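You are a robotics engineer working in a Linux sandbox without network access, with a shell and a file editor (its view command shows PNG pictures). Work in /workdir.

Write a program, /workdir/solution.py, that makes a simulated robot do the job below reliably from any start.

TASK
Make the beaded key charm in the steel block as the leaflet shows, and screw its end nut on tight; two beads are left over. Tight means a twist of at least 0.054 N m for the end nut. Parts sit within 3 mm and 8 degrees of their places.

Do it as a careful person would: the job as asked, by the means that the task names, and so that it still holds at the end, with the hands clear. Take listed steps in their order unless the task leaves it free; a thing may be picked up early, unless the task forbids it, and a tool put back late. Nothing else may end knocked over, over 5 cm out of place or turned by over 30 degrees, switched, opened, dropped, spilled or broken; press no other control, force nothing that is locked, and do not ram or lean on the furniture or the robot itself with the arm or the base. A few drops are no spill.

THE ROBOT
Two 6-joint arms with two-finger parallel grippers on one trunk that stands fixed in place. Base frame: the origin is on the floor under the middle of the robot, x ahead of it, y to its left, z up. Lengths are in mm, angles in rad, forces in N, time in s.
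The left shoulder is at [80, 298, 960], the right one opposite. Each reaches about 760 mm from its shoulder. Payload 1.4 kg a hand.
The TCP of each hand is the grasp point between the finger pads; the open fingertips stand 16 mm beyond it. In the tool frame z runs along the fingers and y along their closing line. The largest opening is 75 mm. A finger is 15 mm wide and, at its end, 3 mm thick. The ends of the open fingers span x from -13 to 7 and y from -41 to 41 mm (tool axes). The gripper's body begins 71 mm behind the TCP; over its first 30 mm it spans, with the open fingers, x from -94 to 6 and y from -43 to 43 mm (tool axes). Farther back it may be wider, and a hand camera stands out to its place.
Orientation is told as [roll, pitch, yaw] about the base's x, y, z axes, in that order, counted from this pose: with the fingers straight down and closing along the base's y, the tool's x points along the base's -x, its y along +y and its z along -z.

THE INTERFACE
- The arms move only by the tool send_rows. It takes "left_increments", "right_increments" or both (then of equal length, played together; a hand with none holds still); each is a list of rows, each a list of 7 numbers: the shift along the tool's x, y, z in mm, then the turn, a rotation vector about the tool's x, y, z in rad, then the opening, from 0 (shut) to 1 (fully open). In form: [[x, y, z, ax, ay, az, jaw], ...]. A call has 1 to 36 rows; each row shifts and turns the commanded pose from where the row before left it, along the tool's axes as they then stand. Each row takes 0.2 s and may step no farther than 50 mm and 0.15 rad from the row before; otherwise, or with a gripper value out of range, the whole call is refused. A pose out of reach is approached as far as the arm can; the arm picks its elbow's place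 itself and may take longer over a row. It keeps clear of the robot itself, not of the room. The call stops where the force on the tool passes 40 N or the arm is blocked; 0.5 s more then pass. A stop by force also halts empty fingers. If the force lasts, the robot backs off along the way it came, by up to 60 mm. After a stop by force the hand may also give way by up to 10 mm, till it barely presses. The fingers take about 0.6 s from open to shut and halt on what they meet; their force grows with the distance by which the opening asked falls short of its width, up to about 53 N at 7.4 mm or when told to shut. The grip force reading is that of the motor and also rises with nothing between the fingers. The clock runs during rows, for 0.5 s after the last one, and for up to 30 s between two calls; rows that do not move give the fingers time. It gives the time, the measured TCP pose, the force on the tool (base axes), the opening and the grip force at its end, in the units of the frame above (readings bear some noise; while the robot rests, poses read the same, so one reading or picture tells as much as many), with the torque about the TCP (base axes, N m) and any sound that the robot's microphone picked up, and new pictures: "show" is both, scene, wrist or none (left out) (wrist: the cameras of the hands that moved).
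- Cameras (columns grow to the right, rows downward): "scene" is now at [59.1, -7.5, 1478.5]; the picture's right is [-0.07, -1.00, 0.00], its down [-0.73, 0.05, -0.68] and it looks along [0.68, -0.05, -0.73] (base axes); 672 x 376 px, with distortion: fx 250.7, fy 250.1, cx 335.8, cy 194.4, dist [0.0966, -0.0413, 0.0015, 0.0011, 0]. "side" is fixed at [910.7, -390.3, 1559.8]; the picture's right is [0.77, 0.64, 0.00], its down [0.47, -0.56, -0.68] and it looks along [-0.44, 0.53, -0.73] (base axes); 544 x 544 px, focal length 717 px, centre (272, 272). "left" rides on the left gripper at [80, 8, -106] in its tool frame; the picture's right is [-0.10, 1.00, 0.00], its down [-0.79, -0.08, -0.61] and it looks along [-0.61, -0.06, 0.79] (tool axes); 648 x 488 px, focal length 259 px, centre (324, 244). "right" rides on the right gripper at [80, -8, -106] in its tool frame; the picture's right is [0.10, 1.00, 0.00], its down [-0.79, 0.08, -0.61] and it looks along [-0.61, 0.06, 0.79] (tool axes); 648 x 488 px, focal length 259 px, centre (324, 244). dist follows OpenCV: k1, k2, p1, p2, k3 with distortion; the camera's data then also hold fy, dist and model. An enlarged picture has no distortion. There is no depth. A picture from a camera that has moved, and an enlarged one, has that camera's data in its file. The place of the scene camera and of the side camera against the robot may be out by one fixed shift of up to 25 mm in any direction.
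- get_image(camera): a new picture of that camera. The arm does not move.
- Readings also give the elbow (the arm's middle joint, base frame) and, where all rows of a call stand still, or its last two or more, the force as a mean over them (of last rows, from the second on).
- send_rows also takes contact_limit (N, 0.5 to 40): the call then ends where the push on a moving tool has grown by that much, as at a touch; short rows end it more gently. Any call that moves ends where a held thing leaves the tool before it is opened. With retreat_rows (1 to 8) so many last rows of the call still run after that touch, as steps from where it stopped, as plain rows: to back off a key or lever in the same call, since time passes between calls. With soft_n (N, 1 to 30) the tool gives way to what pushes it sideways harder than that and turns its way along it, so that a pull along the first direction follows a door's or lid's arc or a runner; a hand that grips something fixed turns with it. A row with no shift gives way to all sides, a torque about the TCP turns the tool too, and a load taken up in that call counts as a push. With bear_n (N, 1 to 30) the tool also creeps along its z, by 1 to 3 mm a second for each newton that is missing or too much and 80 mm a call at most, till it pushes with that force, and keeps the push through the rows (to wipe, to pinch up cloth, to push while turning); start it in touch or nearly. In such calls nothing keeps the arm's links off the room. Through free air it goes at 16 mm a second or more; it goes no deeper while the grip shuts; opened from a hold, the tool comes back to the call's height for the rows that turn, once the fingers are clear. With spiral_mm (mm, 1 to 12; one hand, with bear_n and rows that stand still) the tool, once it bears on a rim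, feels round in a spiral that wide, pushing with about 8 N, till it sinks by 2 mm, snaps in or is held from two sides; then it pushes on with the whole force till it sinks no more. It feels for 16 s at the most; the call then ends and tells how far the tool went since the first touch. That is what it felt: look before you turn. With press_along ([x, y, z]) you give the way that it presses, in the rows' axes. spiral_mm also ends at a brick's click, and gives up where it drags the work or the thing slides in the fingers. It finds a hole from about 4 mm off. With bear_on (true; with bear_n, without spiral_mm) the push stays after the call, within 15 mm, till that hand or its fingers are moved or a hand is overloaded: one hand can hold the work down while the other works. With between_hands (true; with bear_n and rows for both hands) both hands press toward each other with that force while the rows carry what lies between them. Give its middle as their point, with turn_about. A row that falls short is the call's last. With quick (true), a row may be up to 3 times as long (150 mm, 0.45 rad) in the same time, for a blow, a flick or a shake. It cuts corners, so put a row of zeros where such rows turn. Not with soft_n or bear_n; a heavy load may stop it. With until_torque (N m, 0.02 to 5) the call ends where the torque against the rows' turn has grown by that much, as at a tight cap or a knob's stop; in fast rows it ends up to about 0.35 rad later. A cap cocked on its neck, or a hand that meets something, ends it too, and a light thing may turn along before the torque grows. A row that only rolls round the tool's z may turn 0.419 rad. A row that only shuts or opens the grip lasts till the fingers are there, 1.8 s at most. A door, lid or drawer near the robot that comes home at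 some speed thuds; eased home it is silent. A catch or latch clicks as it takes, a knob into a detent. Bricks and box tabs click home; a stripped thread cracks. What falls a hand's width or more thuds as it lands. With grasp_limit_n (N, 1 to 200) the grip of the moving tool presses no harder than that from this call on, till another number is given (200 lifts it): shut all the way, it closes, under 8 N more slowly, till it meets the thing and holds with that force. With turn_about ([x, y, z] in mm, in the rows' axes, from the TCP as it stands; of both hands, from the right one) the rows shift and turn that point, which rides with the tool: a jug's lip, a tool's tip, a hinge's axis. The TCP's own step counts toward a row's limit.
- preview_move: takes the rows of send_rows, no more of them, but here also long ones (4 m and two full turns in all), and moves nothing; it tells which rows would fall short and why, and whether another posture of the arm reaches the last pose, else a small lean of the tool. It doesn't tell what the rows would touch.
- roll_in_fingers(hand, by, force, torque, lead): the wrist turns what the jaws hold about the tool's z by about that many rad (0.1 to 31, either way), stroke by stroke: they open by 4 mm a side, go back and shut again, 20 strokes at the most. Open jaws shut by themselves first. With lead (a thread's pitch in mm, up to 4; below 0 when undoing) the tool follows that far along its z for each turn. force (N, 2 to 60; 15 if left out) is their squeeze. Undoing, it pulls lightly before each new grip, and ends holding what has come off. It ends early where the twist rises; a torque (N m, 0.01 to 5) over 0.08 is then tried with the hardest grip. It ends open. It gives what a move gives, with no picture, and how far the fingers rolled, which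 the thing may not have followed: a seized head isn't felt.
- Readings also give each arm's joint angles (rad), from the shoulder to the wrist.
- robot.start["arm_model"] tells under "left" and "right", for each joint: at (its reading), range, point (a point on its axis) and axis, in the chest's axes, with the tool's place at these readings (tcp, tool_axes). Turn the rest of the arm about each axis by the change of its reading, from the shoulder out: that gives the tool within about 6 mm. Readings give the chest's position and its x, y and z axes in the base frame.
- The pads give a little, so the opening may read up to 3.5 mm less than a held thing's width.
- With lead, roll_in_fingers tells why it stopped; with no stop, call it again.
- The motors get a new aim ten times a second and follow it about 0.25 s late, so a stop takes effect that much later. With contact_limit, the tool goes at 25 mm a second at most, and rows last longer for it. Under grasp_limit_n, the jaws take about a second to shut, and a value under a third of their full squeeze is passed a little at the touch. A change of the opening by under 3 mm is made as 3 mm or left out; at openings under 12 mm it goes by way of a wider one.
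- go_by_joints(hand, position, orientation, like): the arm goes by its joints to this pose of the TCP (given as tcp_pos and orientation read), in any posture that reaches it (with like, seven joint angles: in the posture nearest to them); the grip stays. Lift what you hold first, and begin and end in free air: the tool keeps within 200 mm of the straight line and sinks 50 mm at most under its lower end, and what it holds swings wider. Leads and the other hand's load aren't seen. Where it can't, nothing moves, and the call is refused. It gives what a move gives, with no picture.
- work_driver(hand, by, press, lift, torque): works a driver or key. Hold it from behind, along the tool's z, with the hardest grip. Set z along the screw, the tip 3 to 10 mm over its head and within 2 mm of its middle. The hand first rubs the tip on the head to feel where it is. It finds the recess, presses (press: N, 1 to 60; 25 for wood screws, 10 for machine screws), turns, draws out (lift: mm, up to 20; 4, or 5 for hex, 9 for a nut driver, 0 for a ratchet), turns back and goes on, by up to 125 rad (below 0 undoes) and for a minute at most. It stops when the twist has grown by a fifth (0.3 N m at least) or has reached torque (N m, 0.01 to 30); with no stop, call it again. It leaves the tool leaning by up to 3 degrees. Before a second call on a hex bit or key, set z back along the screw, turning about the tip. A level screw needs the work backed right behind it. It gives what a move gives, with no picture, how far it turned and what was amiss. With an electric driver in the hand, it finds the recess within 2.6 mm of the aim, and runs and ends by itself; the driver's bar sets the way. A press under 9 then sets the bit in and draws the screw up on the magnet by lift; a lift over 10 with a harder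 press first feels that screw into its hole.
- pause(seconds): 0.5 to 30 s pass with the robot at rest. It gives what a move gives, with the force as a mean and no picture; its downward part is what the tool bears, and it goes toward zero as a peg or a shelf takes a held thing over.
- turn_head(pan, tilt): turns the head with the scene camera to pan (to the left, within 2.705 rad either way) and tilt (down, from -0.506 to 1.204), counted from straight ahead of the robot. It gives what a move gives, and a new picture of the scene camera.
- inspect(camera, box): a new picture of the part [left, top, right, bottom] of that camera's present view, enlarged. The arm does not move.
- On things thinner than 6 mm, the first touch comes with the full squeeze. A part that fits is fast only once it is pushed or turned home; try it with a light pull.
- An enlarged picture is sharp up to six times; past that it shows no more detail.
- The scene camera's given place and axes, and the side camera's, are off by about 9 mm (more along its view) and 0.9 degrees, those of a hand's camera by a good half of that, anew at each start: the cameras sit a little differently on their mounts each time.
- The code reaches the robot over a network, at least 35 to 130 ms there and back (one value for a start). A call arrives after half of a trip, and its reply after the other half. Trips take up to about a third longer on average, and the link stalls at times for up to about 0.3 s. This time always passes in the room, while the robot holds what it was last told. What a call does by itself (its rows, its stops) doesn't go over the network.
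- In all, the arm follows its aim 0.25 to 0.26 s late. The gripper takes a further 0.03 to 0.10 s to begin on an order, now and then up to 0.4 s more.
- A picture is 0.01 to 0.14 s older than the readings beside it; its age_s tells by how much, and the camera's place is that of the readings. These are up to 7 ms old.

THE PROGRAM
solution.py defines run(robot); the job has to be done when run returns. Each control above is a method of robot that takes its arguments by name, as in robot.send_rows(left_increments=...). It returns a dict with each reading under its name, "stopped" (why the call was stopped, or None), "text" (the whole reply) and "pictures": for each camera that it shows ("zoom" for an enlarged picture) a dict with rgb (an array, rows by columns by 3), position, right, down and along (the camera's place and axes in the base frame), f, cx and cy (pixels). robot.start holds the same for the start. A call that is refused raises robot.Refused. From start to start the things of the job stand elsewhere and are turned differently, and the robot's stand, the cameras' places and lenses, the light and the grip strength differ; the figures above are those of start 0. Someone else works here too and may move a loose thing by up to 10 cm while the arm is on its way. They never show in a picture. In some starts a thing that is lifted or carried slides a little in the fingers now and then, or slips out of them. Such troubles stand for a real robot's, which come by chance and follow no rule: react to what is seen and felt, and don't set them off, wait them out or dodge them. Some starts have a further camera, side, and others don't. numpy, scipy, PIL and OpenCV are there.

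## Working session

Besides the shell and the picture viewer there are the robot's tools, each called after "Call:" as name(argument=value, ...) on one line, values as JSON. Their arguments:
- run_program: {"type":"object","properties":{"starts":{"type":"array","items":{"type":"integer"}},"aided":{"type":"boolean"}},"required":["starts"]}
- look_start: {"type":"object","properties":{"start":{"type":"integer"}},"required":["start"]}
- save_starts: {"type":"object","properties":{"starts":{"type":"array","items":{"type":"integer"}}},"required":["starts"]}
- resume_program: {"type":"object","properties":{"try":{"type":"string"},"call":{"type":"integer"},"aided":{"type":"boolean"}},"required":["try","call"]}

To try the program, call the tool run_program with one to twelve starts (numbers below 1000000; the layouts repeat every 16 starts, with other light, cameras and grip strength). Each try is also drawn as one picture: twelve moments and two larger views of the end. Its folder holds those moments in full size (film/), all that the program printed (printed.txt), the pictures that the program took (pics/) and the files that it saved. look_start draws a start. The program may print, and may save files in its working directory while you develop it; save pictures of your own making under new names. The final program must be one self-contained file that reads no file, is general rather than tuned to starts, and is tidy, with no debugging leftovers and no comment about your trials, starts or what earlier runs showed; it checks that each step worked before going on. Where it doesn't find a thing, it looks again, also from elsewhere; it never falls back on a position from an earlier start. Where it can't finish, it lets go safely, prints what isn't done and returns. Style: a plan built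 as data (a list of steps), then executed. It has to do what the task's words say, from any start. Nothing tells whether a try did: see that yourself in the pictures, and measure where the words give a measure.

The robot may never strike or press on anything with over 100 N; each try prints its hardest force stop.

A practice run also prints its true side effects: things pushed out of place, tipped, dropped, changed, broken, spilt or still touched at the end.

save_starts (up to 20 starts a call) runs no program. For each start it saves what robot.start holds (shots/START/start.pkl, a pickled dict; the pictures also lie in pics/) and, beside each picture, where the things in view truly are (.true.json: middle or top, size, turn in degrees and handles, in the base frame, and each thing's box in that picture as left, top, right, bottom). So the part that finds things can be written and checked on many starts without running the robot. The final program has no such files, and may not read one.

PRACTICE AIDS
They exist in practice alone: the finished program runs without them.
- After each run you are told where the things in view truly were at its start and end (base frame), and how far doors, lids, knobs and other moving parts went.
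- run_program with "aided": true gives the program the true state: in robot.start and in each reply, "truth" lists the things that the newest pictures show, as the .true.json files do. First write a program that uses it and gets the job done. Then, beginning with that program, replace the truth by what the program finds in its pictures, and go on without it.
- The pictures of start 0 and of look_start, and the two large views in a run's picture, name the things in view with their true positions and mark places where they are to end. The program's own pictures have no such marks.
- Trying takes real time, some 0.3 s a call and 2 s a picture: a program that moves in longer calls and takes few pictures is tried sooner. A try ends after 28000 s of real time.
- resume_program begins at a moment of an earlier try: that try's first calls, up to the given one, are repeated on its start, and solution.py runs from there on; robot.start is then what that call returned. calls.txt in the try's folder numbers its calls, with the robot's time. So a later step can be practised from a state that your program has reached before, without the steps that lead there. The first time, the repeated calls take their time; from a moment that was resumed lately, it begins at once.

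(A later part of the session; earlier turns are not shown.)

```bash
cd /workdir; cat src/90_job.py | head -420
```

```text
# ---------------------------------------------------------------------------------- the job

TABLE_MIDDLE = np.array([540.0, 20.0, TABLE])
NEAR_TILES = [(x, y, 0) for x in (75, -100) for y in (270, 0, -270)]
BEAD_GRIP, NUT_GRIP, BAR_GRIP = 14.0, 22.0, 45.0
TIGHT = 0.13


class Job:
    def __init__(self, robot):
        self.room, self.head = Room(), Head(robot)
        self.arms = [Arm(robot, side, self.room) for side in SIDES]
        self.arms[0].other, self.arms[1].other = self.arms[::-1]
        self.ruled_out, self.offered, self.surveyed = [], False, False

    @property
    def holder(self):
        return next((arm for arm in self.arms if arm.held), None)

    def park(self):
        for arm in sorted(self.arms, key=lambda arm: -SIDES[arm.side] * arm.tool.p[1]):
            arm.park()

    # ------------------------------------------------------------------ finding things

    def overview(self):
        """A head picture of the table with the block and the boards in it."""
        for pan, tilt, width in ((0.0, 1.0, 1.25), (0.15, 0.9, 1.7), (-0.15, 1.1, 1.7)):
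            self.head.aim(pan, tilt)
            view = self.head.photo(TABLE_MIDDLE + [30, 0, 0], width)
            found = find_landmarks(view, TABLE_MIDDLE)
            if found:
                return view, found
        raise Trouble('the block and the boards are not to be seen')

    def tiles(self, offsets):
        return [self.head.photo(self.room.block.p + offset, 0.42) for offset in offsets]

    def calibrate(self):
        """Measures the head camera and both arms against the block and the boards."""
        room, head = self.room, self.head
        self.park()
        overview, found = self.overview()
        from_head = [Sighting(None, None, head.given, [edges for *_, edges in found])]
        room.landmarks, head.error, *_ = adjust(from_head, [landmark[:2] for landmark in found], {})
        from_head += [Sighting(None, None, head.given, fit_landmarks(view, room.landmarks, (5, 3, 2))[0])
                      for view in self.tiles(NEAR_TILES)]
        room.landmarks, head.error, *_ = adjust(from_head, room.landmarks, {})
        overview.pose = head.given.nudged(head.error)
        room.leaflet = find_leaflet(overview, room.block)

        shots = []
        for arm in self.arms:
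            for q in stations(arm):
                reply = arm.travel(arm.calibration.tool(q), FULL_OPENING, show='wrist')
                shots.append((arm.side, arm.q, reply['pictures'][arm.side]))
            arm.park()
        fitted = {arm.side: Calibration(arm.side, find_eye([p for side, _, p in shots if side == arm.side], arm.calibration.eye))
                  for arm in self.arms}
        for matcher in (register, lambda view, landmarks: fit_landmarks(view, landmarks, (4, 2.5, 1.5))):
            from_hands = [Sighting(side, q, None, matcher(beyond_fingers(p, fitted[side].camera(q)), room.landmarks)[0])
                          for side, q, p in shots]
            room.landmarks, head.error, fitted, agreement = adjust(from_hands + from_head, room.landmarks, fitted)
        for arm in self.arms:
            own = [(q, p, share) for (side, q, p), share in zip(shots, agreement) if side == arm.side]
            if sum(share > 4 for *_, share in own) < len(own) - 1:
                raise Trouble(f'the pictures of the {arm.side} hand do not agree')
            arm.calibration = fitted[arm.side]
            arm.grey = room.grey([beyond_fingers(p, arm.calibration.camera(q)) for q, p, _ in own])

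    def survey(self):
        """Finds all parts that are not yet in place."""
        room = self.room
        self.park()
        overview, found = self.overview()
        room.update_landmarks([landmark[:2] for landmark in found])
        room.leaflet = find_leaflet(overview, room.block)
        grey = room.grey([overview])
        spots = distinct([spot for view in self.tiles(NEAR_TILES) for spot in round_spots(view.cover(room.backdrop(), 2), grey)])
        kinds = CHARM[len(room.stack) + bool(self.holder):] + LEFT_OVER
        room.parts = []
        if kinds[0] is BAR:
            seen = find_standing_bar(spots)
            if seen:
                room.stand = room.grounded(BAR, seen, 30).p
                room.parts.append(Part(BAR, Pose(room.stand, room.board_under(room.stand).R)))
            kinds = kinds[1:]
        if room.stand is not None:
            spots = [s for s in spots if norm(np.cross(room.stand - s.place, unit(s.place - s.view.pose.p))) > 14]
        room.parts += [Part(kind, room.grounded(kind, seen, 30))
                       for kind, seen in zip(kinds, identify(spots, kinds, self.ruled_out)) if seen]
        room.strays = [s.place for s in spots
                       if s.roundness > 0.25 and all(norm(s.place - part.pose.p) > 16 for part in room.parts)]
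        self.surveyed = True

    def locate(self, kind):
        for _ in range(2):
            if not self.surveyed:
                self.survey()
            parts = [part for part in self.room.parts if part.kind is kind]
            if parts:
                return parts
            self.surveyed, self.ruled_out = False, []
        raise Trouble(f'the {kind.name} is not to be found')

    def examine(self, arm, part, views):
        """Takes a close look at a part, to go with the views so far, and corrects its pose."""
        kind, pose, reach = part.kind, part.pose, 7 if views else 14
        shape, turns = kind.shape, kind.turns
        if part.standing:
            shape, turns = STANDING_BAR, swing(pose.z, directions(2, 6)) @ pose.R
        elif kind is BAR:
            yaw, spin = grid(rad([-3, 0, 3]), rad(np.arange(0, 180, 15)))
            turns = about(2, yaw) @ pose.R @ about(2, spin)
        points = pose.place(kind.points)
        views = views + [arm.photo(np.concatenate([points + shift for shift in around(0, reach + 4)]))]
        seen = observe(views, shape, Pose(pose.p, turns), reach, 0.04 if kind is BAR else 0.12)
        if seen.quality.min() < 0.22 or not arm.sees_colour(kind, seen):
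            self.ruled_out.append((kind, pose.p))
            raise Trouble(f'the {kind.name} is not where it was seen')
        part.pose = self.room.grounded(kind, seen, 4)
        return views

    # ------------------------------------------------------------------ taking parts

    def pick_up(self, kind):
        grip = best_grip(self.arms, self.locate(kind))
        arm, part, hover = grip.arm, grip.part, grip.before(65)
        arm.jaw = grip.opening
        sight = unit(part.middle - (hover @ arm.calibration.eye).p)
        arm.travel(viewpoint(arm, part.middle, sight, 32, 50, arm.calibration.joints(hover)))
        views = self.examine(arm, part, [])
        grip = best_grip([arm], [part], grip)
        for _ in range(3):
            arm.travel(grip.before(65), grip.opening)
            views = self.examine(arm, part, views[-1:])
            grip = best_grip([arm], [part], grip)
            if norm(turn_of(grip.tool.R @ arm.tool.R.T)) < 0.5:
                break
        arm.travel(grip.before(26), grip.opening)
        arm.settle(grip.before(16), 1.8)
        arrived = arm.creep(grip.tool, grip.way, 6) < 3
        if arrived:
            arm.close(BAR_GRIP if kind is BAR else BEAD_GRIP)
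        if not arrived or not arm.grips(kind) or not 4 < grip.opening - arm.opening < 21:
            arm.open(grip.opening)
            arm.move(grip.before(45))
            raise Trouble(f'the fingers missed the {kind.name}')
        self.room.parts.remove(part)
        self.offered = False
        hold = arm.tool.inverse() @ part.pose
        arm.held = Part(kind, hold.moved(-arm.tool.local(part.middle) * EYE[1]))
        arm.move(grip.before(20), grip.before(45))

    def put_down(self, arm, tool):
        part = arm.held
        arm.travel(tool.moved(22 * UP))
        arm.creep(tool, -UP, 7)
        pose = self.room.resting(part.kind, arm.load)
        arm.open(arm.opening + 13)
        self.room.parts.append(Part(part.kind, pose))
        arm.move(tool.moved(50 * UP))

    def take(self, kind):
        """Gets a part into a hand so that it can be put in its place; it may have to be laid down and taken anew."""
        for _ in range(4):
            if not self.holder:
                self.pick_up(kind)
            arm = self.holder
            direct = deliveries(arm, kind, arm.held.pose[None])[1].min()
            if direct < RELAY_COST + 1:
                return arm
            (onward,), (tool,) = set_down(arm, kind, arm.held.pose[None])
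            if direct < RELAY_COST + onward + 1:
                return arm
            if tool is None:
                break
            self.put_down(arm, tool)
        raise Trouble(f'the {kind.name} cannot be brought upright')

    # ------------------------------------------------------------------ putting parts in place

    def find_held(self, arm, views, reach):
        """Corrects how the part lies in the fingers. Gives by how much each of both hands' views shows it elsewhere."""
        kind, load = arm.held.kind, arm.load
        tilts = np.arange(-20, 21, 5) if kind is BAR else np.arange(-180, 180, 15) if kind is NUT else np.arange(-60, 61, 15)
        spins = np.arange(-84, 90, 7) if kind is BAR else np.arange(0, 60, 15) if kind.faceted else [0]
        tilt, spin = grid(rad(tilts), rad(spins))
        guesses = load.turned(turn(tilt[:, None] * arm.tool.R[:, 1]), arm.tool.at(HOLDS[1])) @ Pose(np.zeros(3), about(2, spin))
        seen = observe(views, BAR_FOOT if kind is BAR else kind.shape, guesses, reach, 0.08, 3)
        if seen.quality.min() < 0.2:
            raise Trouble(f'the {kind.name} is not made out from both hands')
        centre = fuse(seen.poses.p, seen.sights, [4, 6], [0.2, 1.5])
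        unmoved = kind.ball and degrees_between(load.z, seen.poses.z[0]) < 14
        arm.held.pose = arm.tool.inverse() @ Pose(centre, load.R if unmoved else seen.poses.R[0])
        for view, pose in zip(views, seen.poses):
            view.cover([pose.place(kind.points)], 0.5)
        return seen.poses.p - centre

    def find_target(self, view, guess, reach, hidden):
        """Where a view shows the slot or, once the bar stands, the rod's tip, which may be hidden in a part."""
        room = self.room
        ribbed = room.stack and not hidden and ROD - room.filled > 2 * THREAD
        tip = find_thread(view, guess, reach) if ribbed else guess
        if tip is not None:
            shape = room.rod_top() if room.stack else OPEN_SLOT
            axes = swing(UP, unit(tip - room.seat.p)) if room.stack else room.seat.R
            seen = observe([view], shape, Pose(tip[None], axes), 1 if ribbed else reach, 0.02, 1)
            right = unit(np.cross(seen.sights[0], UP))
            if seen.quality[0] > 0.2:
                return tip + right * dot(seen.poses.p[0] - tip, right) if ribbed else seen.poses.p[0]
        raise Trouble(f'the {"rod" if room.stack else "slot"} is not made out from both hands')

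    def compare(self, arm, target, reach, hidden=False):
        """Measures the held part against the slot or the rod's tip, from both hands; gives where that target is."""
        points = np.concatenate([around(arm.load.p, 14 + reach), around(target, 10 + reach), around(target - 30 * UP, 14)])
        views = [arm.photo(points), arm.other.photo(points)]
        offsets = self.find_held(arm, views, max(reach, 6))
        found = np.array([self.find_target(view, target + offset, reach, hidden) for view, offset in zip(views, offsets)])
        place, heights = triangulate(found - offsets, unit(found - [view.pose.p for view in views]))
        if np.ptp(heights) > 3 and not hidden:
            raise Trouble(f'the hands do not agree on the place for the {arm.held.kind.name}')
        return np.r_[place, heights.mean()]

    def line_up(self, arm):
        """Holds the part just over its place. Gives the tool's pose at which it begins to go in, and the way in."""
        kind, seat, observer = arm.held.kind, self.room.seat, arm.other
        tools, costs = deliveries(arm, kind, arm.held.pose[None])
        over = tools[0, costs[0].argmin()]
        if (over @ arm.held.pose).z[2] < 0:
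            arm.held.pose = arm.held.pose @ FLIP
        arm.travel(over.moved(6 * UP))
        target = seat.p + ROD * UP * (kind is not BAR)
        observer.travel(viewpoint(observer, target, unit(target - arm.camera.p), *((80, 33) if kind is BAR else (128, 14)), observer.q))
        for reach in (12, 6, 6, 6, 6):
            target = self.compare(arm, target, reach)
            way = -UP if kind is BAR else unit(seat.p - target)
            axes = swing(arm.load.z, -way) @ arm.load.R
            if kind is BAR:
                axes = seat.R @ about(2, np.pi * (dot(axes[:, 0], seat.R[:, 0]) < 0))
            entry = Pose(target - low_end(kind) * way, axes) @ arm.held.pose.inverse()
            off, askew = entry.p - arm.tool.p, norm(turn_of(entry.R @ arm.tool.R.T))
            if askew > rad(40):
                raise Trouble(f'the {kind.name} lies wrongly in the fingers')
            if norm(np.cross(off, way)) < 3 and dot(off, way) < 14 and askew < rad(4):
                self.offered = True
                return entry, way
            arm.settle(entry.moved(-8 * way), 1.8)
        raise Trouble(f'the {kind.name} cannot be lined up')

    def on_rod(self, arm, entry, way):
        """Looks whether the rod runs into the held part, which has gone from its entry along the way."""
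        tip = (entry @ arm.held.pose).p + low_end(arm.held.kind) * way
        tip = tip + np.cross(way, np.cross(arm.load.p - tip, way))
        try:
            return norm(np.cross(self.compare(arm, tip, 3, hidden=True) - arm.load.p, way)) < 2.2
        except Trouble:
            return False

    def release(self, arm):
        arm.open(arm.opening + 16)
        arm.move(arm.target.moved(-45 * arm.target.z + 10 * UP))

    def withdraw(self, arm, entry, way):
        arm.move(entry.moved(-25 * way), pace=0.4)
        raise Trouble(f'the {arm.held.kind.name} does not go in its place')

    def seat_bar(self):
        arm = self.take(BAR)
        entry, way = self.line_up(arm)
        home = entry.moved((TAB + 1) * way)
        left = arm.creep(home, way, 3.5, guided=TAB)
        for radius, twist in ((1.5, 2), (2.5, 4), (3, 7)):
            if left > 3.5:
                arm.circle(radius, twist)
                left = arm.creep(home, way, 3.5, guided=2 * TAB)
        if left > 3.5:
            self.withdraw(arm, entry, way)
        self.release(arm)

    def thread(self, kind):
        room, arm = self.room, self.take(kind)
        entry, way = self.line_up(arm)
        free = ROD - room.filled
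        depths = np.arange(6, max(min(free - 4, 25), free - 25) + 0.1, 1)
        q = arm.calibration.joints(entry.moved(depths[:, None] * way))
        usable = joint_room(q) > 0.03
        usable[usable] = arm.clearance(q[usable], room.ground() + room.obstacles(), arm.opening + 16) > 2.5
        depth = depths[max(np.cumprod(usable).sum() - 1, 0)]
        first = min(depth, 11)
        if arm.creep(entry.moved(first * way), way, 3.5, guided=first) > 2.5 or not self.on_rod(arm, entry, way):
            self.withdraw(arm, entry, way)
        arm.creep(entry.moved(depth * way), way, 15, guided=depth)
        self.release(arm)

    def start_nut(self):
        arm = self.take(NUT)
        entry, way = self.line_up(arm)
        if arm.creep(entry.moved(5 * way), way, 2.5, guided=5, press=3) > 3.5 or not self.on_rod(arm, entry, way):
            self.withdraw(arm, entry, way)
        arm.other.park()
        self.turn_nut(arm, arm.load.p, FIRST_TURN)
        self.release(arm)

    def turn_nut(self, arm, nut, angle, **options):
        start = arm.target
        angles = np.linspace(0, -angle, int(abs(angle) / 0.12) + 2)[1:]
        return arm.move(*[start.turned(about(2, a), nut) for a in angles], still=0, **options)

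    def in_place(self, kind):
        """Looks whether a part has got to its place, and if so takes note of that."""
        if not self.offered or self.holder:
            return False
        pose = self.room.place_of(kind)
        guesses = pose @ Pose(np.zeros(3), about(2, rad(np.arange(0, 60, 15) if kind.faceted else [0])))
        for arm in sorted(self.arms, key=lambda arm: norm(arm.tool.p - pose.p)):
            if not arm.faces(pose.p):
                arm.travel(viewpoint(arm, pose.p, unit(pose.p - arm_base(arm.side)), 30, 25, arm.q))
            seen = observe([arm.photo(around(pose.p, 28))], SEATED_BAR if kind is BAR else kind.shape, guesses, 7, 0.03, 1)
            if seen.quality[0] > 0.25 and abs(seen.poses.p[0, 2] - pose.p[2]) < 4 and arm.sees_colour(kind, seen):
                self.room.stack.append(kind)
                self.offered = False
                return True
        return False

    def find_nut(self, arm):
        """Where a hand's camera shows the nut, and how far the nut still has to sink."""
        room, pose = self.room, self.room.place_of(NUT)
        view = arm.photo(around(pose.p - 8 * UP, 36))
        beads = observe([view], room.rod_top(), room.seat.moved(ROD * UP[None]), 9, 0.02, 1)
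        nut = observe([view], NUT.shape, beads.poses.moved(NUT_ENDS * UP + THREAD_TURNS * PITCH / 2 * UP), 4, 0.03, 1)
        if min(*beads.quality, *nut.quality) < 0.2:
            raise Trouble('the nut is not seen on the rod')
        rise = np.diff([sight[2] / norm(sight[:2]) for sight in (*beads.sights, *nut.sights)])[0]
        return nut.poses.p[0], rise * norm((pose.p - view.pose.p)[:2]) - NUT_ENDS

    def tighten(self):
        """Turns the nut stroke by stroke, until two strokes in a row are stopped by its twist, and sees that it is down."""
        place = self.room.place_of(NUT).p
        arm, start, angle = max(((arm, *stroke(arm, place)) for arm in self.arms), key=lambda option: option[2])
        if angle < rad(30):
            raise Trouble('no hand can turn the nut')
        arm.other.park()
        arm.travel(start.moved(-40 * start.z), 32)
        nut, to_sink = self.find_nut(arm)
        start = start.moved(nut - place)
        turned, stops = 0.0, 0
        while stops < 2:
            if turned > 2 * np.pi * (THREAD_TURNS + 2):
                raise Trouble('the nut does not get tight')
            arm.settle(start.moved(-min(turned / (2 * np.pi) * PITCH, max(to_sink, 0)) * UP), 1.6)
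            arm.close(NUT_GRIP)
            if abs(arm.opening - NUT.width) > 3.5:
                raise Trouble('the fingers missed the nut')
            before = arm.tool
            reply = self.turn_nut(arm, nut, angle, until_torque=TIGHT)
            done = -turn_of(arm.tool.R @ before.R.T)[2]
            turned += done
            stops = stops + 1 if reply['stopped'] else 0
            arm.open(32)
            self.turn_nut(arm, nut, -done)
        arm.move(start.moved(-40 * start.z))
        if self.find_nut(arm)[1] > 1.5:
            raise Trouble('the nut is not yet down')

    # ------------------------------------------------------------------ after trouble

    def regroup(self):
        """Makes the next attempt begin with free fingers and a new survey, and go about it from other poses."""
        self.surveyed = False
        for arm in self.arms:
            if not arm.parked:
                arm.failures.append(arm.tool)
            if arm.jaw == 0 and not arm.held:
                arm.open(arm.opening + 16)

    def let_go(self):
        """Lays down what is held and takes the hands away."""
        arm = self.holder
        if arm:
            _, (tool,) = set_down(arm, arm.held.kind, arm.held.pose[None])
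            if tool is None:
                raise Trouble(f'there is no place to lay the {arm.held.kind.name} down')
            self.put_down(arm, tool)
        self.park()
```

```bash
cd /workdir; cat src/90_job.py | tail -n +421; cat src/95_run.py; cat dev/wrap.py; cat tools/mk.sh
```

```text
# ---------------------------------------------------------------------------------- the plan

@dataclass
class Step:
    """Something to do, and the part that has to be seen in its place afterwards, if any."""
    name: str
    action: object
    arguments: tuple = ()
    places: Kind = None


PLAN = [
    Step('measure the robot against the block and the boards', Job.calibrate),
    Step('stand the bar in the block', Job.seat_bar, places=BAR),
    *[Step(f'thread the {bead.name}', Job.thread, (bead,), bead) for bead in BEADS],
    Step('start the end nut', Job.start_nut, places=NUT),
    Step('screw the end nut tight', Job.tighten),
    Step('take the hands away', Job.park),
]
GIVE_UP = Step('let go', Job.let_go)
ATTEMPTS = 8


def carry_out(job, step):
    """Tries a step until it is seen to have worked; gives whether it did."""
    for arm in job.arms:
        arm.failures.clear()
    for attempt in range(ATTEMPTS):
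        try:
            if attempt:
                job.regroup()
            if attempt and step.places and job.in_place(step.places):
                return True
            step.action(job, *step.arguments)
            if not step.places or job.in_place(step.places):
                return True
            raise Trouble(f'the {step.places.name} is not seen in its place')
        except Trouble as trouble:
            print(f'{step.name}: {trouble}')
    return False


def run(robot):
    job = Job(robot)
    for done, step in enumerate(PLAN):
        if not carry_out(job, step):
            carry_out(job, GIVE_UP)
            print('Not done:', '; '.join(step.name for step in PLAN[done:]))
            return
    print('The charm is made and its nut is tight.')


# ================================================================ development wrapper (never part of the final file)
import pickle as _pk, time as _tm, sys as _sys, traceback as _tb, os as _os, builtins as _bi
from PIL import Image as _Im
np.set_printoptions(precision=1, suppress=True, linewidth=200)
_S = dict(calls=0, t=0.0, n=0, truth={}, job=None, cpu=_tm.process_time())
_KINDS = {k.name: k for k in CHARM + LEFT_OVER}
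_SHAPES = {n: v for n, v in list(globals().items()) if isinstance(v, Shape)}
def _log(*a):
    _bi.print('%4d %5.0f' % (_S['calls'], _S['t']), *a, file=open('log.txt', 'a'))
def print(*a):
    _log('PRINT', *a); _bi.print('[%d]' % _S['calls'], *a)
class _Robot:
    def __init__(s, r): s.r, s.start, s.Refused = r, r.start, r.Refused
    def __getattr__(s, name):
        def call(**kw):
            out = getattr(s.r, name)(**kw); _S['calls'] += 1; _S['t'] = out.get('time_s', _S['t'])
            if out.get('truth'): _S['truth'] = out['truth']
            for line in out.get('text', '').split('\n'):
                if 'sound' in line.lower() or 'heard' in line.lower(): _log('SOUND', line[:200])
            if out.get('stopped'): _log('STOPPED', out['stopped'])
            return out
        return call
class _P(_pk.Pickler):
    def persistent_id(s, o):
        if isinstance(o, _Robot): return ('robot', 0)
        if isinstance(o, Kind): return ('kind', o.name)
        if isinstance(o, Shape):
            for n, v in _SHAPES.items():
                if v is o: return ('shape', n)
        if isinstance(o, type) and o.__name__ in globals() and globals()[o.__name__] is o: return ('class', o.__name__)
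class _U(_pk.Unpickler):
    def persistent_load(s, i):
        return _S['robot'] if i[0] == 'robot' else _KINDS[i[1]] if i[0] == 'kind' else globals()[i[1]]
def _checkpoint(job, what):
    k = next((i for i, st in enumerate(PLAN) if st is _S['step']), -1)
    _P(open('cp_%d.pkl' % _S['calls'], 'wb')).dump((k, _S['calls'], job)); _log('CHECKPOINT', what)
def _draw(view, shape, pose, size, label):
    z = size / max(view.free.shape)
    im = cv2.resize(np.clip(view.rgb * (0.6 + 0.4 * view.free[..., None]), 0, 255).astype(np.uint8), None, fx=z, fy=z, interpolation=cv2.INTER_AREA)
    e, uv, n = shape.edges(view, pose)
    for p, s in zip((uv + .5) * z - .5, e.sided): cv2.circle(im, tuple(np.round(p * 16).astype(int).tolist()), 6, (255, 0, 255) if s else (0, 255, 0), -1, cv2.LINE_AA, 4)
    cv2.putText(im, label, (2, 11), 0, .4, (255, 255, 0), 1, cv2.LINE_AA); return im
_observe = observe
def observe(views, shape, guesses, reach, *a, **k):
    seen = _observe(views, shape, guesses, reach, *a, **k); who = _sys._getframe(1).f_code.co_name
    if who not in ('identify', '<listcomp>', 'find_standing_bar'):
        _S['n'] += 1; _os.makedirs('obs', exist_ok=True); name = 'obs/%03d_%d_%s' % (_S['calls'], _S['n'], who)
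        for i, v in enumerate(seen.views):
            _Im.fromarray(_draw(v, shape, seen.poses[i], 260, '%d %s q%.2f' % (_S['calls'], who, seen.quality[i]))).save(name + '_%d.jpg' % i, quality=90)
        _P(open(name + '.pkl', 'wb')).dump(([(cv2.imencode('.png', v.rgb.astype(np.uint8))[1], v.pose, v.f, v.centre, np.packbits(v.free > .5)) for v in views], shape if any(shape is v for v in _SHAPES.values()) else next((k for k in _KINDS.values() if k.shape is shape), shape), guesses, reach, a, k))
        _log('  obs', who, 'q', np.round(seen.quality * 100), 'shift', *(seen.poses.p - guesses.p[len(guesses) // 2]), 'z', seen.poses.z[0] * 100)
    return seen
_colour = Arm.sees_colour
def _sees(arm, kind, seen):
    c = colour_at(seen.views[-1], seen.poses.p[-1], arm.grey); _log('  colour', kind.name, c * 100, 'misfit %.1f' % colour_misfit(kind, c)); return _colour(arm, kind, seen)
Arm.sees_colour = _sees
_command = Arm.command
def _cmd(arm, path, *a, **k):
    f = _sys._getframe(1); names = []
    while f and len(names) < 3: names.append(f.f_code.co_name); f = f.f_back
    r = None; q0 = arm.q
    try:
        r = _command(arm, path, *a, **k); return r
    finally:
        _pk.dump((arm.side, names, q0, np.array(path), joints_for(arm.side, arm.sent), arm.q, bool(r and not r['stopped']), bool(arm.held), r and r[arm.side + '_joint angles']), open('moves.pkl', 'ab'))
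        _log('   ', arm.side[0], '<'.join(n for n in names if n != 'move'), len(path), 'at', arm.tool.p, 'yl %.0f %.0f' % (np.degrees(heading(arm.tool.z - arm.tool.R[:, 0])), lean_of(arm.tool)), 'lag', arm.target.p - arm.tool.p, np.degrees(turn_of(arm.target.R @ arm.tool.R.T)),
             'o %.1f %.0f' % (arm.opening, arm.squeeze), *(['F', np.array(r[arm.side + '_force']), 'Mz %.2f' % arm.moment[2]] if r else []))
Arm.command = _cmd
def _truth(name, near):
    T = [t for t in _S['truth'] if t['name'] == name]
    if T:
        t = min(T, key=lambda t: norm(np.array(t['centre']) - near)); return 'TRUE %s tilt %s yaw %s' % (np.array(t['centre']) - near, t['tilt'], t['yaw'])
    return ''
def _after(cls, name, fn):
    old = getattr(cls, name)
    def new(*a, **k):
        out = old(*a, **k); fn(out, *a, **k); return out
    setattr(cls, name, new)
_after(Job, 'examine', lambda out, job, arm, part, views: _log('  part', part.kind.name, part.pose.p, 'tilt %.0f' % degrees_between(part.pose.z, UP), _truth(part.kind.name, part.pose.at(48.5 * UP * (part.kind is BAR)))))
_after(Job, 'compare', lambda out, job, arm, target, reach, hidden=False: _log('  hold', arm.held.pose.p, arm.held.pose.z * 100, 'target', out - job.room.seat.p, 'load', arm.load.p - out, 'yaw %.1f' % np.degrees(heading(job.room.seat.R.T @ arm.load.R[:, 0])), 'apart %.0f' % degrees_between(out - arm.camera.p, out - arm.other.camera.p)))
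_after(Job, 'survey', lambda out, job: _log('  survey', [(p.kind.name.replace('round ', '')[:5], *np.round(p.pose.p).astype(int).tolist(), int(degrees_between(p.pose.z, UP))) for p in job.room.parts], 'strays', np.array(job.room.strays)))
_after(Job, 'calibrate', lambda out, job: _log('  block', job.room.block.p, 'leaflet', job.room.leaflet and job.room.leaflet.p, *[np.degrees(a.calibration.offsets) for a in job.arms]))
_after(Job, 'find_nut', lambda out, job, arm: _log('  nut', out[0] - job.room.place_of(NUT).p, 'to sink %.1f' % out[1]))
_after(Job, 'on_rod', lambda out, job, *a: _log('  on_rod', out))
_tri = triangulate
def triangulate(*a):
    out = _tri(*a); _log('  heights', out[1]); return out
_thread = find_thread
def find_thread(view, tip, reach):
    out = _thread(view, tip, reach)
    if out is None:
        _log('  NO THREAD'); _os.makedirs('obs', exist_ok=True); _S['n'] += 1
        _Im.fromarray(_draw(view.patch(tip, 50, 6), Shape([rod(-20, 0)]), Pose(tip), 260, '%d nothread' % _S['calls'])).save('obs/%03d_%d_nothread_0.jpg' % (_S['calls'], _S['n']))
    return out
_after(Job, 'take', lambda out, job, kind: _checkpoint(job, 'holding'))
_best = best_grip
def best_grip(*a):
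    t = _tm.process_time(); g = _best(*a); h = g.tool.inverse() @ g.part.pose
    _log('  grip', g.arm.side, g.part.kind.name, 'cost %.1f' % g.cost, 'yl %.0f %.0f' % (np.degrees(heading(g.tool.z - g.tool.R[:, 0])), lean_of(g.tool)), 'hold', h.p, h.z * 100, 'open %.0f' % g.opening, 'cpu %.1f' % (_tm.process_time() - t)); return g
_carry, _run = carry_out, run
def carry_out(job, step):
    _S['step'] = step; _log('STEP', step.name, 'cpu %.0f' % (_tm.process_time() - _S['cpu'])); _checkpoint(job, step.name)
    if _STOP is not None and step is PLAN[_STOP]: raise SystemExit
    return _carry(job, step)
def run(robot):
    _S['robot'] = robot = _Robot(robot)
    try:
        if _RESUME is None: return _run(robot)
        k, _S['calls'], job = _U(open(_RESUME, 'rb')).load()
        if _SCRIPT: return globals()[_SCRIPT](job)
        for step in PLAN[k:]:
            if not carry_out(job, step): return print('Not done', step.name)
    except SystemExit: pass
    except Exception:
        _log(_tb.format_exc()); _bi.print('CRASH', _tb.format_exc()[-600:])
    finally: _log('END cpu %.0f' % (_tm.process_time() - _S['cpu']))
#!/bin/bash
# mk.sh [stop step index|None] [checkpoint path] [script file defining script(job)]
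cd /workdir; { cat src/*.py dev/wrap.py; echo "_STOP=${1:-None}"; if [ -n "$2" ]; then echo "_RESUME='/workdir/$2'"; else echo "_RESUME=None"; fi; if [ -n "$3" ]; then cat $3; echo "_SCRIPT='script'"; else echo "_SCRIPT=None"; fi; } > solution.py; python -c "exec(open('/workdir/solution.py').read())"
```

```bash
cd /workdir; cat dev/lab.py; cat dev/fing.py; cat dev/plan_test.py; ls runs | tail -20; ls tools dev
```

```text
# offline workbench: loads all src parts
import glob,pickle,json,sys,time,os
for _f in sorted(glob.glob('/workdir/src/*.py')): exec(compile(open(_f).read(),_f,'exec'),globals())
np.set_printoptions(precision=2,suppress=True,linewidth=170)
from PIL import Image
def loadpic(path):
    d=json.load(open(path.replace('.png','.json'))); d['rgb']=np.array(Image.open(path).convert('RGB')); return d
def draw(view,items,zoom=1,label=''):
    im=cv2.resize(np.clip(view.rgb*(0.6+0.4*view.free[...,None]),0,255).astype(np.uint8),None,fx=zoom,fy=zoom,interpolation=cv2.INTER_CUBIC)
    for it in items:
        shape,pose=it[:2]; col=it[2] if len(it)>2 else (0,255,0)
        e,uv,n=shape.edges(view,pose)
        for p,s in zip((uv+.5)*zoom-.5,e.sided): cv2.circle(im,tuple(np.round(p*16).astype(int).tolist()),8,(255,0,255) if s else col,-1,cv2.LINE_AA,4)
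    for k,l in enumerate(label.split('\n')): cv2.putText(im,l,(2,11+12*k),0,.38,(255,255,0),1,cv2.LINE_AA)
    return im
def sheet(ims,cols,out='/workdir/view/a.png'):
    h=max(i.shape[0] for i in ims);w=max(i.shape[1] for i in ims); M=np.zeros((h*((len(ims)+cols-1)//cols),w*cols,3),np.uint8)
    for k,i in enumerate(ims): M[k//cols*h:k//cols*h+i.shape[0],k%cols*w:k%cols*w+i.shape[1]]=i
    Image.fromarray(M).save(out)
def pose_of(r,h):
    o=r[h+'_orientation']; return Pose(r[h+'_tcp_pos'],about(2,o[2])@about(1,o[1])@about(0,o[0])@DOWNWARD)
def hand_view(p,cal,q):
    v=View.of(p,cal.camera(q)); v.free[205:,120:550]=0; return v
def calibrate(D,verbose=False):
    t0=time.time(); hp=D['head']; given=camera_pose(hp[0]); v=View.of(hp[0],given)
    L=find_landmarks(v,np.array([500,20,740.])); S=[Sighting(None,None,given,[l[2] for l in L])]
    lm,head,_,_=adjust(S,[l[:2] for l in L],{})
    for p in hp[1:]: S.append(Sighting(None,None,given,fit_landmarks(View.of(p,given.nudged(head)),lm,(5,3,2))[0]))
    lm,head,_,_=adjust(S,lm,{}); arms={}
    if verbose: print('head only',lm[0][1].p,head[:3],np.degrees(head[3:]))
    for h in SIDES:
        R=[(r,p) for hh,r,p in D['cal'] if hh==h]; arms[h]=Calibration(h,find_eye([p for r,p in R],pose_of(R[0][0],h).inverse()@camera_pose(R[0][1])))
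    Q=[(h,joints_for(h,pose_of(r,h)),p) for h,r,p in D['cal']]
    R=[register(hand_view(p,arms[h],q),lm) for h,q,p in Q]
    lm,head,arms,g=adjust(S+[Sighting(h,q,None,m[0]) for (h,q,p),m in zip(Q,R)],lm,arms)
    if verbose: print(' reg',np.array([m[1].sum()/80 for m in R]),'\n ba ',g[len(S):],'%.1f'%(time.time()-t0))
    R=[fit_landmarks(hand_view(p,arms[h],q),lm,(4,2.5,1.5)) for h,q,p in Q]
    SS=S+[Sighting(h,q,None,m[0]) for (h,q,p),m in zip(Q,R)]
    lm,head,arms,g=adjust(SS,lm,arms)
    if verbose: print(' ba2',g[len(S):],g[:len(S)],'%.1f'%(time.time()-t0))
    return lm,head,arms,SS
def head_sets():
    """(start, pictures, truth) of every head survey on disk"""
    T0=pickle.load(open('/workdir/dev/truth.pkl','rb')); out=[]
    for f in sorted(glob.glob('/workdir/runs/02[01]_*/data.pkl')):
        D=pickle.load(open(f,'rb')); k=int(f.split('start')[1].split('/')[0]); out.append((k,D['head'],list({(t['name'],tuple(t['centre'])):t for t in D['truth']+T0[k%16]}.values())))
    for f in sorted(glob.glob('/workdir/runs/007_*/log.pkl')):
        k=int(f.split('start')[1].split('/')[0]); L=pickle.load(open(f,'rb'))
        out.append((k,[p for e in L for n,p in e.get('pics',[]) if n=='zoom' and p['rgb'].shape[1]==672],T0[k]))
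    return out
_KINDS={k.name:k for k in CHARM+LEFT_OVER}
class _U(pickle.Unpickler):
    def persistent_load(s,i): return None if i[0]=='robot' else _KINDS[i[1]] if i[0]=='kind' else globals()[i[1]]
def load_obs(path):
    V,shape,guesses,reach,a,k=_U(open(path,'rb')).load(); views=[]
    for png,pose,f,c,free in V:
        rgb=cv2.imdecode(png,1).astype(np.float32); views.append(View(rgb,pose,f,c,np.unpackbits(free)[:rgb.shape[0]*rgb.shape[1]].reshape(rgb.shape[:2]).astype(np.float32)))
    return views,shape.shape if isinstance(shape,Kind) else shape,guesses,reach,a,k
def obs_files(run,call=None,key=''):
    return sorted(glob.glob('/workdir/runs/%s/obs/%s*%s.pkl'%(run,'%03d_'%call if call is not None else '',key)),key=lambda f:int(os.path.basename(f).split('_')[1]))
def load_job(path): return _U(open(path,'rb')).load()[2]
exec(open('/workdir/dev/play.py').read().split("if __name__")[0])
ims=[]
for run in sys.argv[1:]:
    cps=sorted(glob.glob('/workdir/runs/%s/cp_*.pkl'%run),key=lambda f:int(f.split('cp_')[1][:-4])); job=load_job(cps[2]); n=0
    F=[f for f in obs_files(run,None,'find_held')]
    for f in F[3::4][:4]:
        views,shape,g,reach,a,k=load_obs(f); s=observe(views,shape,g,reach,*a,**k)
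        c=fuse(s.poses.p,s.sights,[4,6],[.2,1.5])
        arm=min(job.arms,key=lambda a:-SIDES[a.side]*(views[0].pose.p-views[1].pose.p)[1]); tool=views[0].pose@arm.calibration.eye.inverse()
        off=s.poses.p[1]-c; v=views[1]; v.free[:]=1; w=v.patch(s.poses.p[1],56,7); z=380/w.rgb.shape[0]
        im=cv2.resize(np.clip(w.rgb*1.6,0,255).astype(np.uint8),None,fx=z,fy=z,interpolation=cv2.INTER_CUBIC)
        half=norm(shape.points[:,:2]).max()-.5
        for sd in (1,-1):
            P=np.array([(-17.5,0,0),(-5.6,0,16),(6,0,16),(7,0,0)])+[0,sd*(half+1.5),0]
            cv2.polylines(im,[(w.project(tool.place(P)+off)*z).astype(np.int32)],False,(0,255,0) if sd*tool.local(v.pose.p)[1]>0 else (255,0,0),1)
        cv2.putText(im,'%s %s'%(np.round(tool.local(c),1),np.round([dot(s.poses.p[i]-c,s.sights[i]) for i in (0,1)],1)),(2,11),0,.4,(255,255,0),1); ims.append(im)
sheet(ims,4)
exec(open('/workdir/dev/lab.py').read())
class Fake: start=pickle.load(open('/workdir/shots/0/start.pkl','rb'))
T=pickle.load(open('/workdir/dev/truth.pkl','rb')); K={k.name:k for k in CHARM+LEFT_OVER}
def mk(k):
    job=Job(Fake); room=job.room; t={x['name']:x for x in T[k]}
    room.landmarks=[(s,on_table(*t[n]['centre'][:2],rad(t[n]['yaw']))) for s,n in ((BLOCK,'slotted steel block'),(BOARD,'bar board'),(BOARD,'bead board'))]
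    room.leaflet=Pose(room.block.p+[150,0,0])
    for arm,off in zip(job.arms,([-1.1,-.4,-.1,4.6,2.9,-4.3],[-.4,.2,0,3.6,.2,1.2])):
        arm.calibration=Calibration(arm.side,arm.calibration.eye,np.r_[rad(off),14,0,-3,np.zeros(8)]); arm.q=arm.calibration.joints(arm.parking)
    for x in T[k]:
        if x['name'] in K:
            kind=K[x['name']]; R=about(2,rad(x['yaw']))@about(1,rad(x['tilt'])); p=np.array(x['centre'],float)
            if kind is BAR: p[2]=762; room.stand=p
            room.parts.append(Part(kind,Pose(p,R)))
    return job
if __name__=='__main__':
  for k in map(int,sys.argv[1:]):
    try: job=mk(k)
    except KeyError as e: print(k,'incomplete',e); continue
    out=[]
    for kind in CHARM:
        parts=[p for p in job.room.parts if p.kind is kind]; t0=time.time()
        if not parts: continue
        try:
            g=best_grip(job.arms,parts); h=g.tool.inverse()@g.part.pose; tools,c=deliveries(g.arm,kind,h[None]); d=tools[0,c[0].argmin()]
            out.append('%s/%.0f %s c%.1f l%.0f z%.0f o%.0f >%.0f,%.0f(%.1f) %.1fs'%(kind.name.replace('round ','')[:3],degrees_between(g.part.pose.z,UP),g.arm.side[0],g.cost,lean_of(g.tool),h.p[2],g.opening,np.degrees(heading(d.z-d.R[:,0])),lean_of(d),c.min(),time.time()-t0))
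            job.room.parts.remove(g.part)
        except Trouble as e: out.append(str(e))
        job.room.stack.append(kind)
    print(k,' | '.join(out)); print('   stroke',[(np.degrees(a),lean_of(s),np.degrees(heading(s.z))) for s,a in [stroke(arm,job.room.place_of(NUT).p) for arm in job.arms] if s is not None].__repr__().replace('np.float64','')[:200])
019_start3
019_start4
019_start5
019_start6
019_start7
020_start3
021_start11
021_start12
021_start5
021_start6
022_start0
023_start0
024_start0
025_start12
025_start2
025_start3
026_start12
026_start2
026_start3
026_start5
dev:
blocked.py
close005.pkl
collect1.py
fing.py
lab.py
plan_test.py
play.py
play2.py
play3.py
tip2.py
tips.py
truth.pkl
wrap.py

tools:
an1.py
an2.py
an3.py
an4.py
campose.py
grip_view.py
jl.py
last.sh
lg.sh
mk.sh
mktruth.py
mont.py
ob.py
pick.py
```

```bash
cd /workdir; cat tools/ob.py tools/pick.py tools/lg.sh; grep -n "STEP" runs/026_start2/log.txt runs/026_start3/log.txt runs/026_start5/log.txt runs/026_start12/log.txt | grep -i nut; grep "examine" runs/026_start2/log.txt | tail -20
```

```text
# ob.py dir from to [cols] : sheet of observation drawings
import sys,glob,os,numpy as np
from PIL import Image
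d,a,b=sys.argv[1],int(sys.argv[2]),int(sys.argv[3]); cols=int(sys.argv[4]) if len(sys.argv)>4 else 5; key=sys.argv[5] if len(sys.argv)>5 else ''
F=sorted([f for f in glob.glob('/workdir/runs/%s/obs/*%s*.jpg'%(d,key)) if a<=int(os.path.basename(f).split('_')[0])<=b],key=lambda f:[int(x) for x in os.path.basename(f)[:-4].split('_') if x.isdigit()])
M=Image.new('RGB',(260*cols,260*((len(F)+cols-1)//cols)))
for k,f in enumerate(F): M.paste(Image.open(f),(k%cols*260,k//cols*260))
M.save('/workdir/view/a.png')
# pick.py cols run:call,call[:key] ... -> sheet
import glob,os,sys
from PIL import Image
cols=int(sys.argv[1]); F=[]
for a in sys.argv[2:]:
    r,calls,*key=a.split(':')
    for c in calls.split(','): F+=sorted(glob.glob('/workdir/runs/%s/obs/%03d_*%s*.jpg'%(r,int(c),''.join(key))),key=lambda f:[int(x) for x in os.path.basename(f)[:-4].split('_') if x.isdigit()])
M=Image.new('RGB',(260*cols,260*((len(F)+cols-1)//cols)))
for k,f in enumerate(F): M.paste(Image.open(f),(k%cols*260,k//cols*260))
M.save('/workdir/view/a.png')
#!/bin/bash
# lg.sh dir from to [width]
awk -v a=$2 -v b=$3 '$1>=a && $1<=b' /workdir/runs/$1/log.txt | tr -s ' ' | sed 's/\[ /[/g; s/ \]/]/g; s/\. / /g; s/\.\]/]/g; s/<carry_out//; s/ F \[.*Mz/ Mz/' | cut -c1-${4:-150}
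runs/026_start2/log.txt:392: 275   366 STEP thread the walnut barrel bead cpu 40
runs/026_start2/log.txt:545: 378   488 STEP start the end nut cpu 49
runs/026_start3/log.txt:374: 252   301 STEP thread the walnut barrel bead cpu 33
runs/026_start3/log.txt:485: 327   381 STEP start the end nut cpu 42
runs/026_start5/log.txt:347: 239   308 STEP thread the walnut barrel bead cpu 30
runs/026_start5/log.txt:455: 305   375 STEP start the end nut cpu 34
runs/026_start5/log.txt:672: 494   632 STEP screw the end nut tight cpu 85
runs/026_start12/log.txt:349: 238   286 STEP thread the walnut barrel bead cpu 31
runs/026_start12/log.txt:571: 397   480 STEP start the end nut cpu 54
runs/026_start12/log.txt:640: 452   551 STEP screw the end nut tight cpu 65
 398   523   obs examine q [47.] shift [ 2.3 -0.9  1.8] z [-6.8 99.2 10.3]
 400   526   obs examine q [47. 19.] shift [-0.8 -0.7  1.4] [-0.3  1.1  1. ] z [-5.8 99.4  9.4]
 418   548   obs examine q [60.] shift [ 4.9 -0.  -0. ] z [  0.5 100.   -1.9]
 420   552   obs examine q [61. 46.] shift [-0.5  0.1  0.5] [-1.6 -0.3  1.1] z [ -0.9 100.    1. ]
 437   572   obs examine q [58.] shift [ 4.9 -0.   0. ] z [  0.5 100.   -1.7]
 439   577   obs examine q [59. 49.] shift [-0.7  0.1  0.7] [-1.8 -0.3  1.7] z [ -0.8 100.    1.1]
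 456   596   obs examine q [45.] shift [ 4.8 -0.6  0.7] z [ 10.7  97.5 -19.4]
 458   602   obs examine q [41. 50.] shift [ 0.   0.1 -0.1] [-0.2  0.3  2. ] z [  2.4  98.7 -15.6]
 476   625   obs examine q [60.] shift [ 5.2 -1.3  0.6] z [  1.1 100.   -1.9]
 478   632   obs examine q [60. 58.] shift [-1.  0.  1.] [-2.   0.1  0.2] z [  0.3 100.   -0.3]
 496   654   obs examine q [55.] shift [-1.4  0.5  1.2] z [-30.5  94.8   8.8]
 498   658   obs examine q [54. 21.] shift [-0.3 -0.6  0.9] [-3.8  0.3 -2.1] z [-30.1  95.    8.2]
 515   676   obs examine q [52.] shift [-0.1 -1.5  0.4] z [-30.4  94.8   9.3]
 517   679   obs examine q [48. 44.] shift [-0.  -0.3  0.3] [-1.1  0.7  2.3] z [-27.1  96.1   4.7]
 534   701   obs examine q [62.] shift [-0.8  0.3  0.2] z [-31.6  94.6   6.5]
 536   704   obs examine q [61. 43.] shift [-0.  -0.1  0.1] [-0.2 -1.7  2.3] z [-29.3  95.4   6.2]
 555   728   obs examine q [67.] shift [-1.2  0.2  1.4] z [-41.1  90.1 -13.8]
 557   732   obs examine q [64. 59.] shift [-1.   0.   1.1] [ 0.6 -1.1  1.2] z [-46.6  87.9 -10.3]
 577   756   obs examine q [48.] shift [-0.9  1.6  0.7] z [-72.7  68.    9.6]
 579   760   obs examine q [47. 24.] shift [-0.  -0.1  0.1] [-1.6  0.9  0.8] z [-74.   66.4  10.7]
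```

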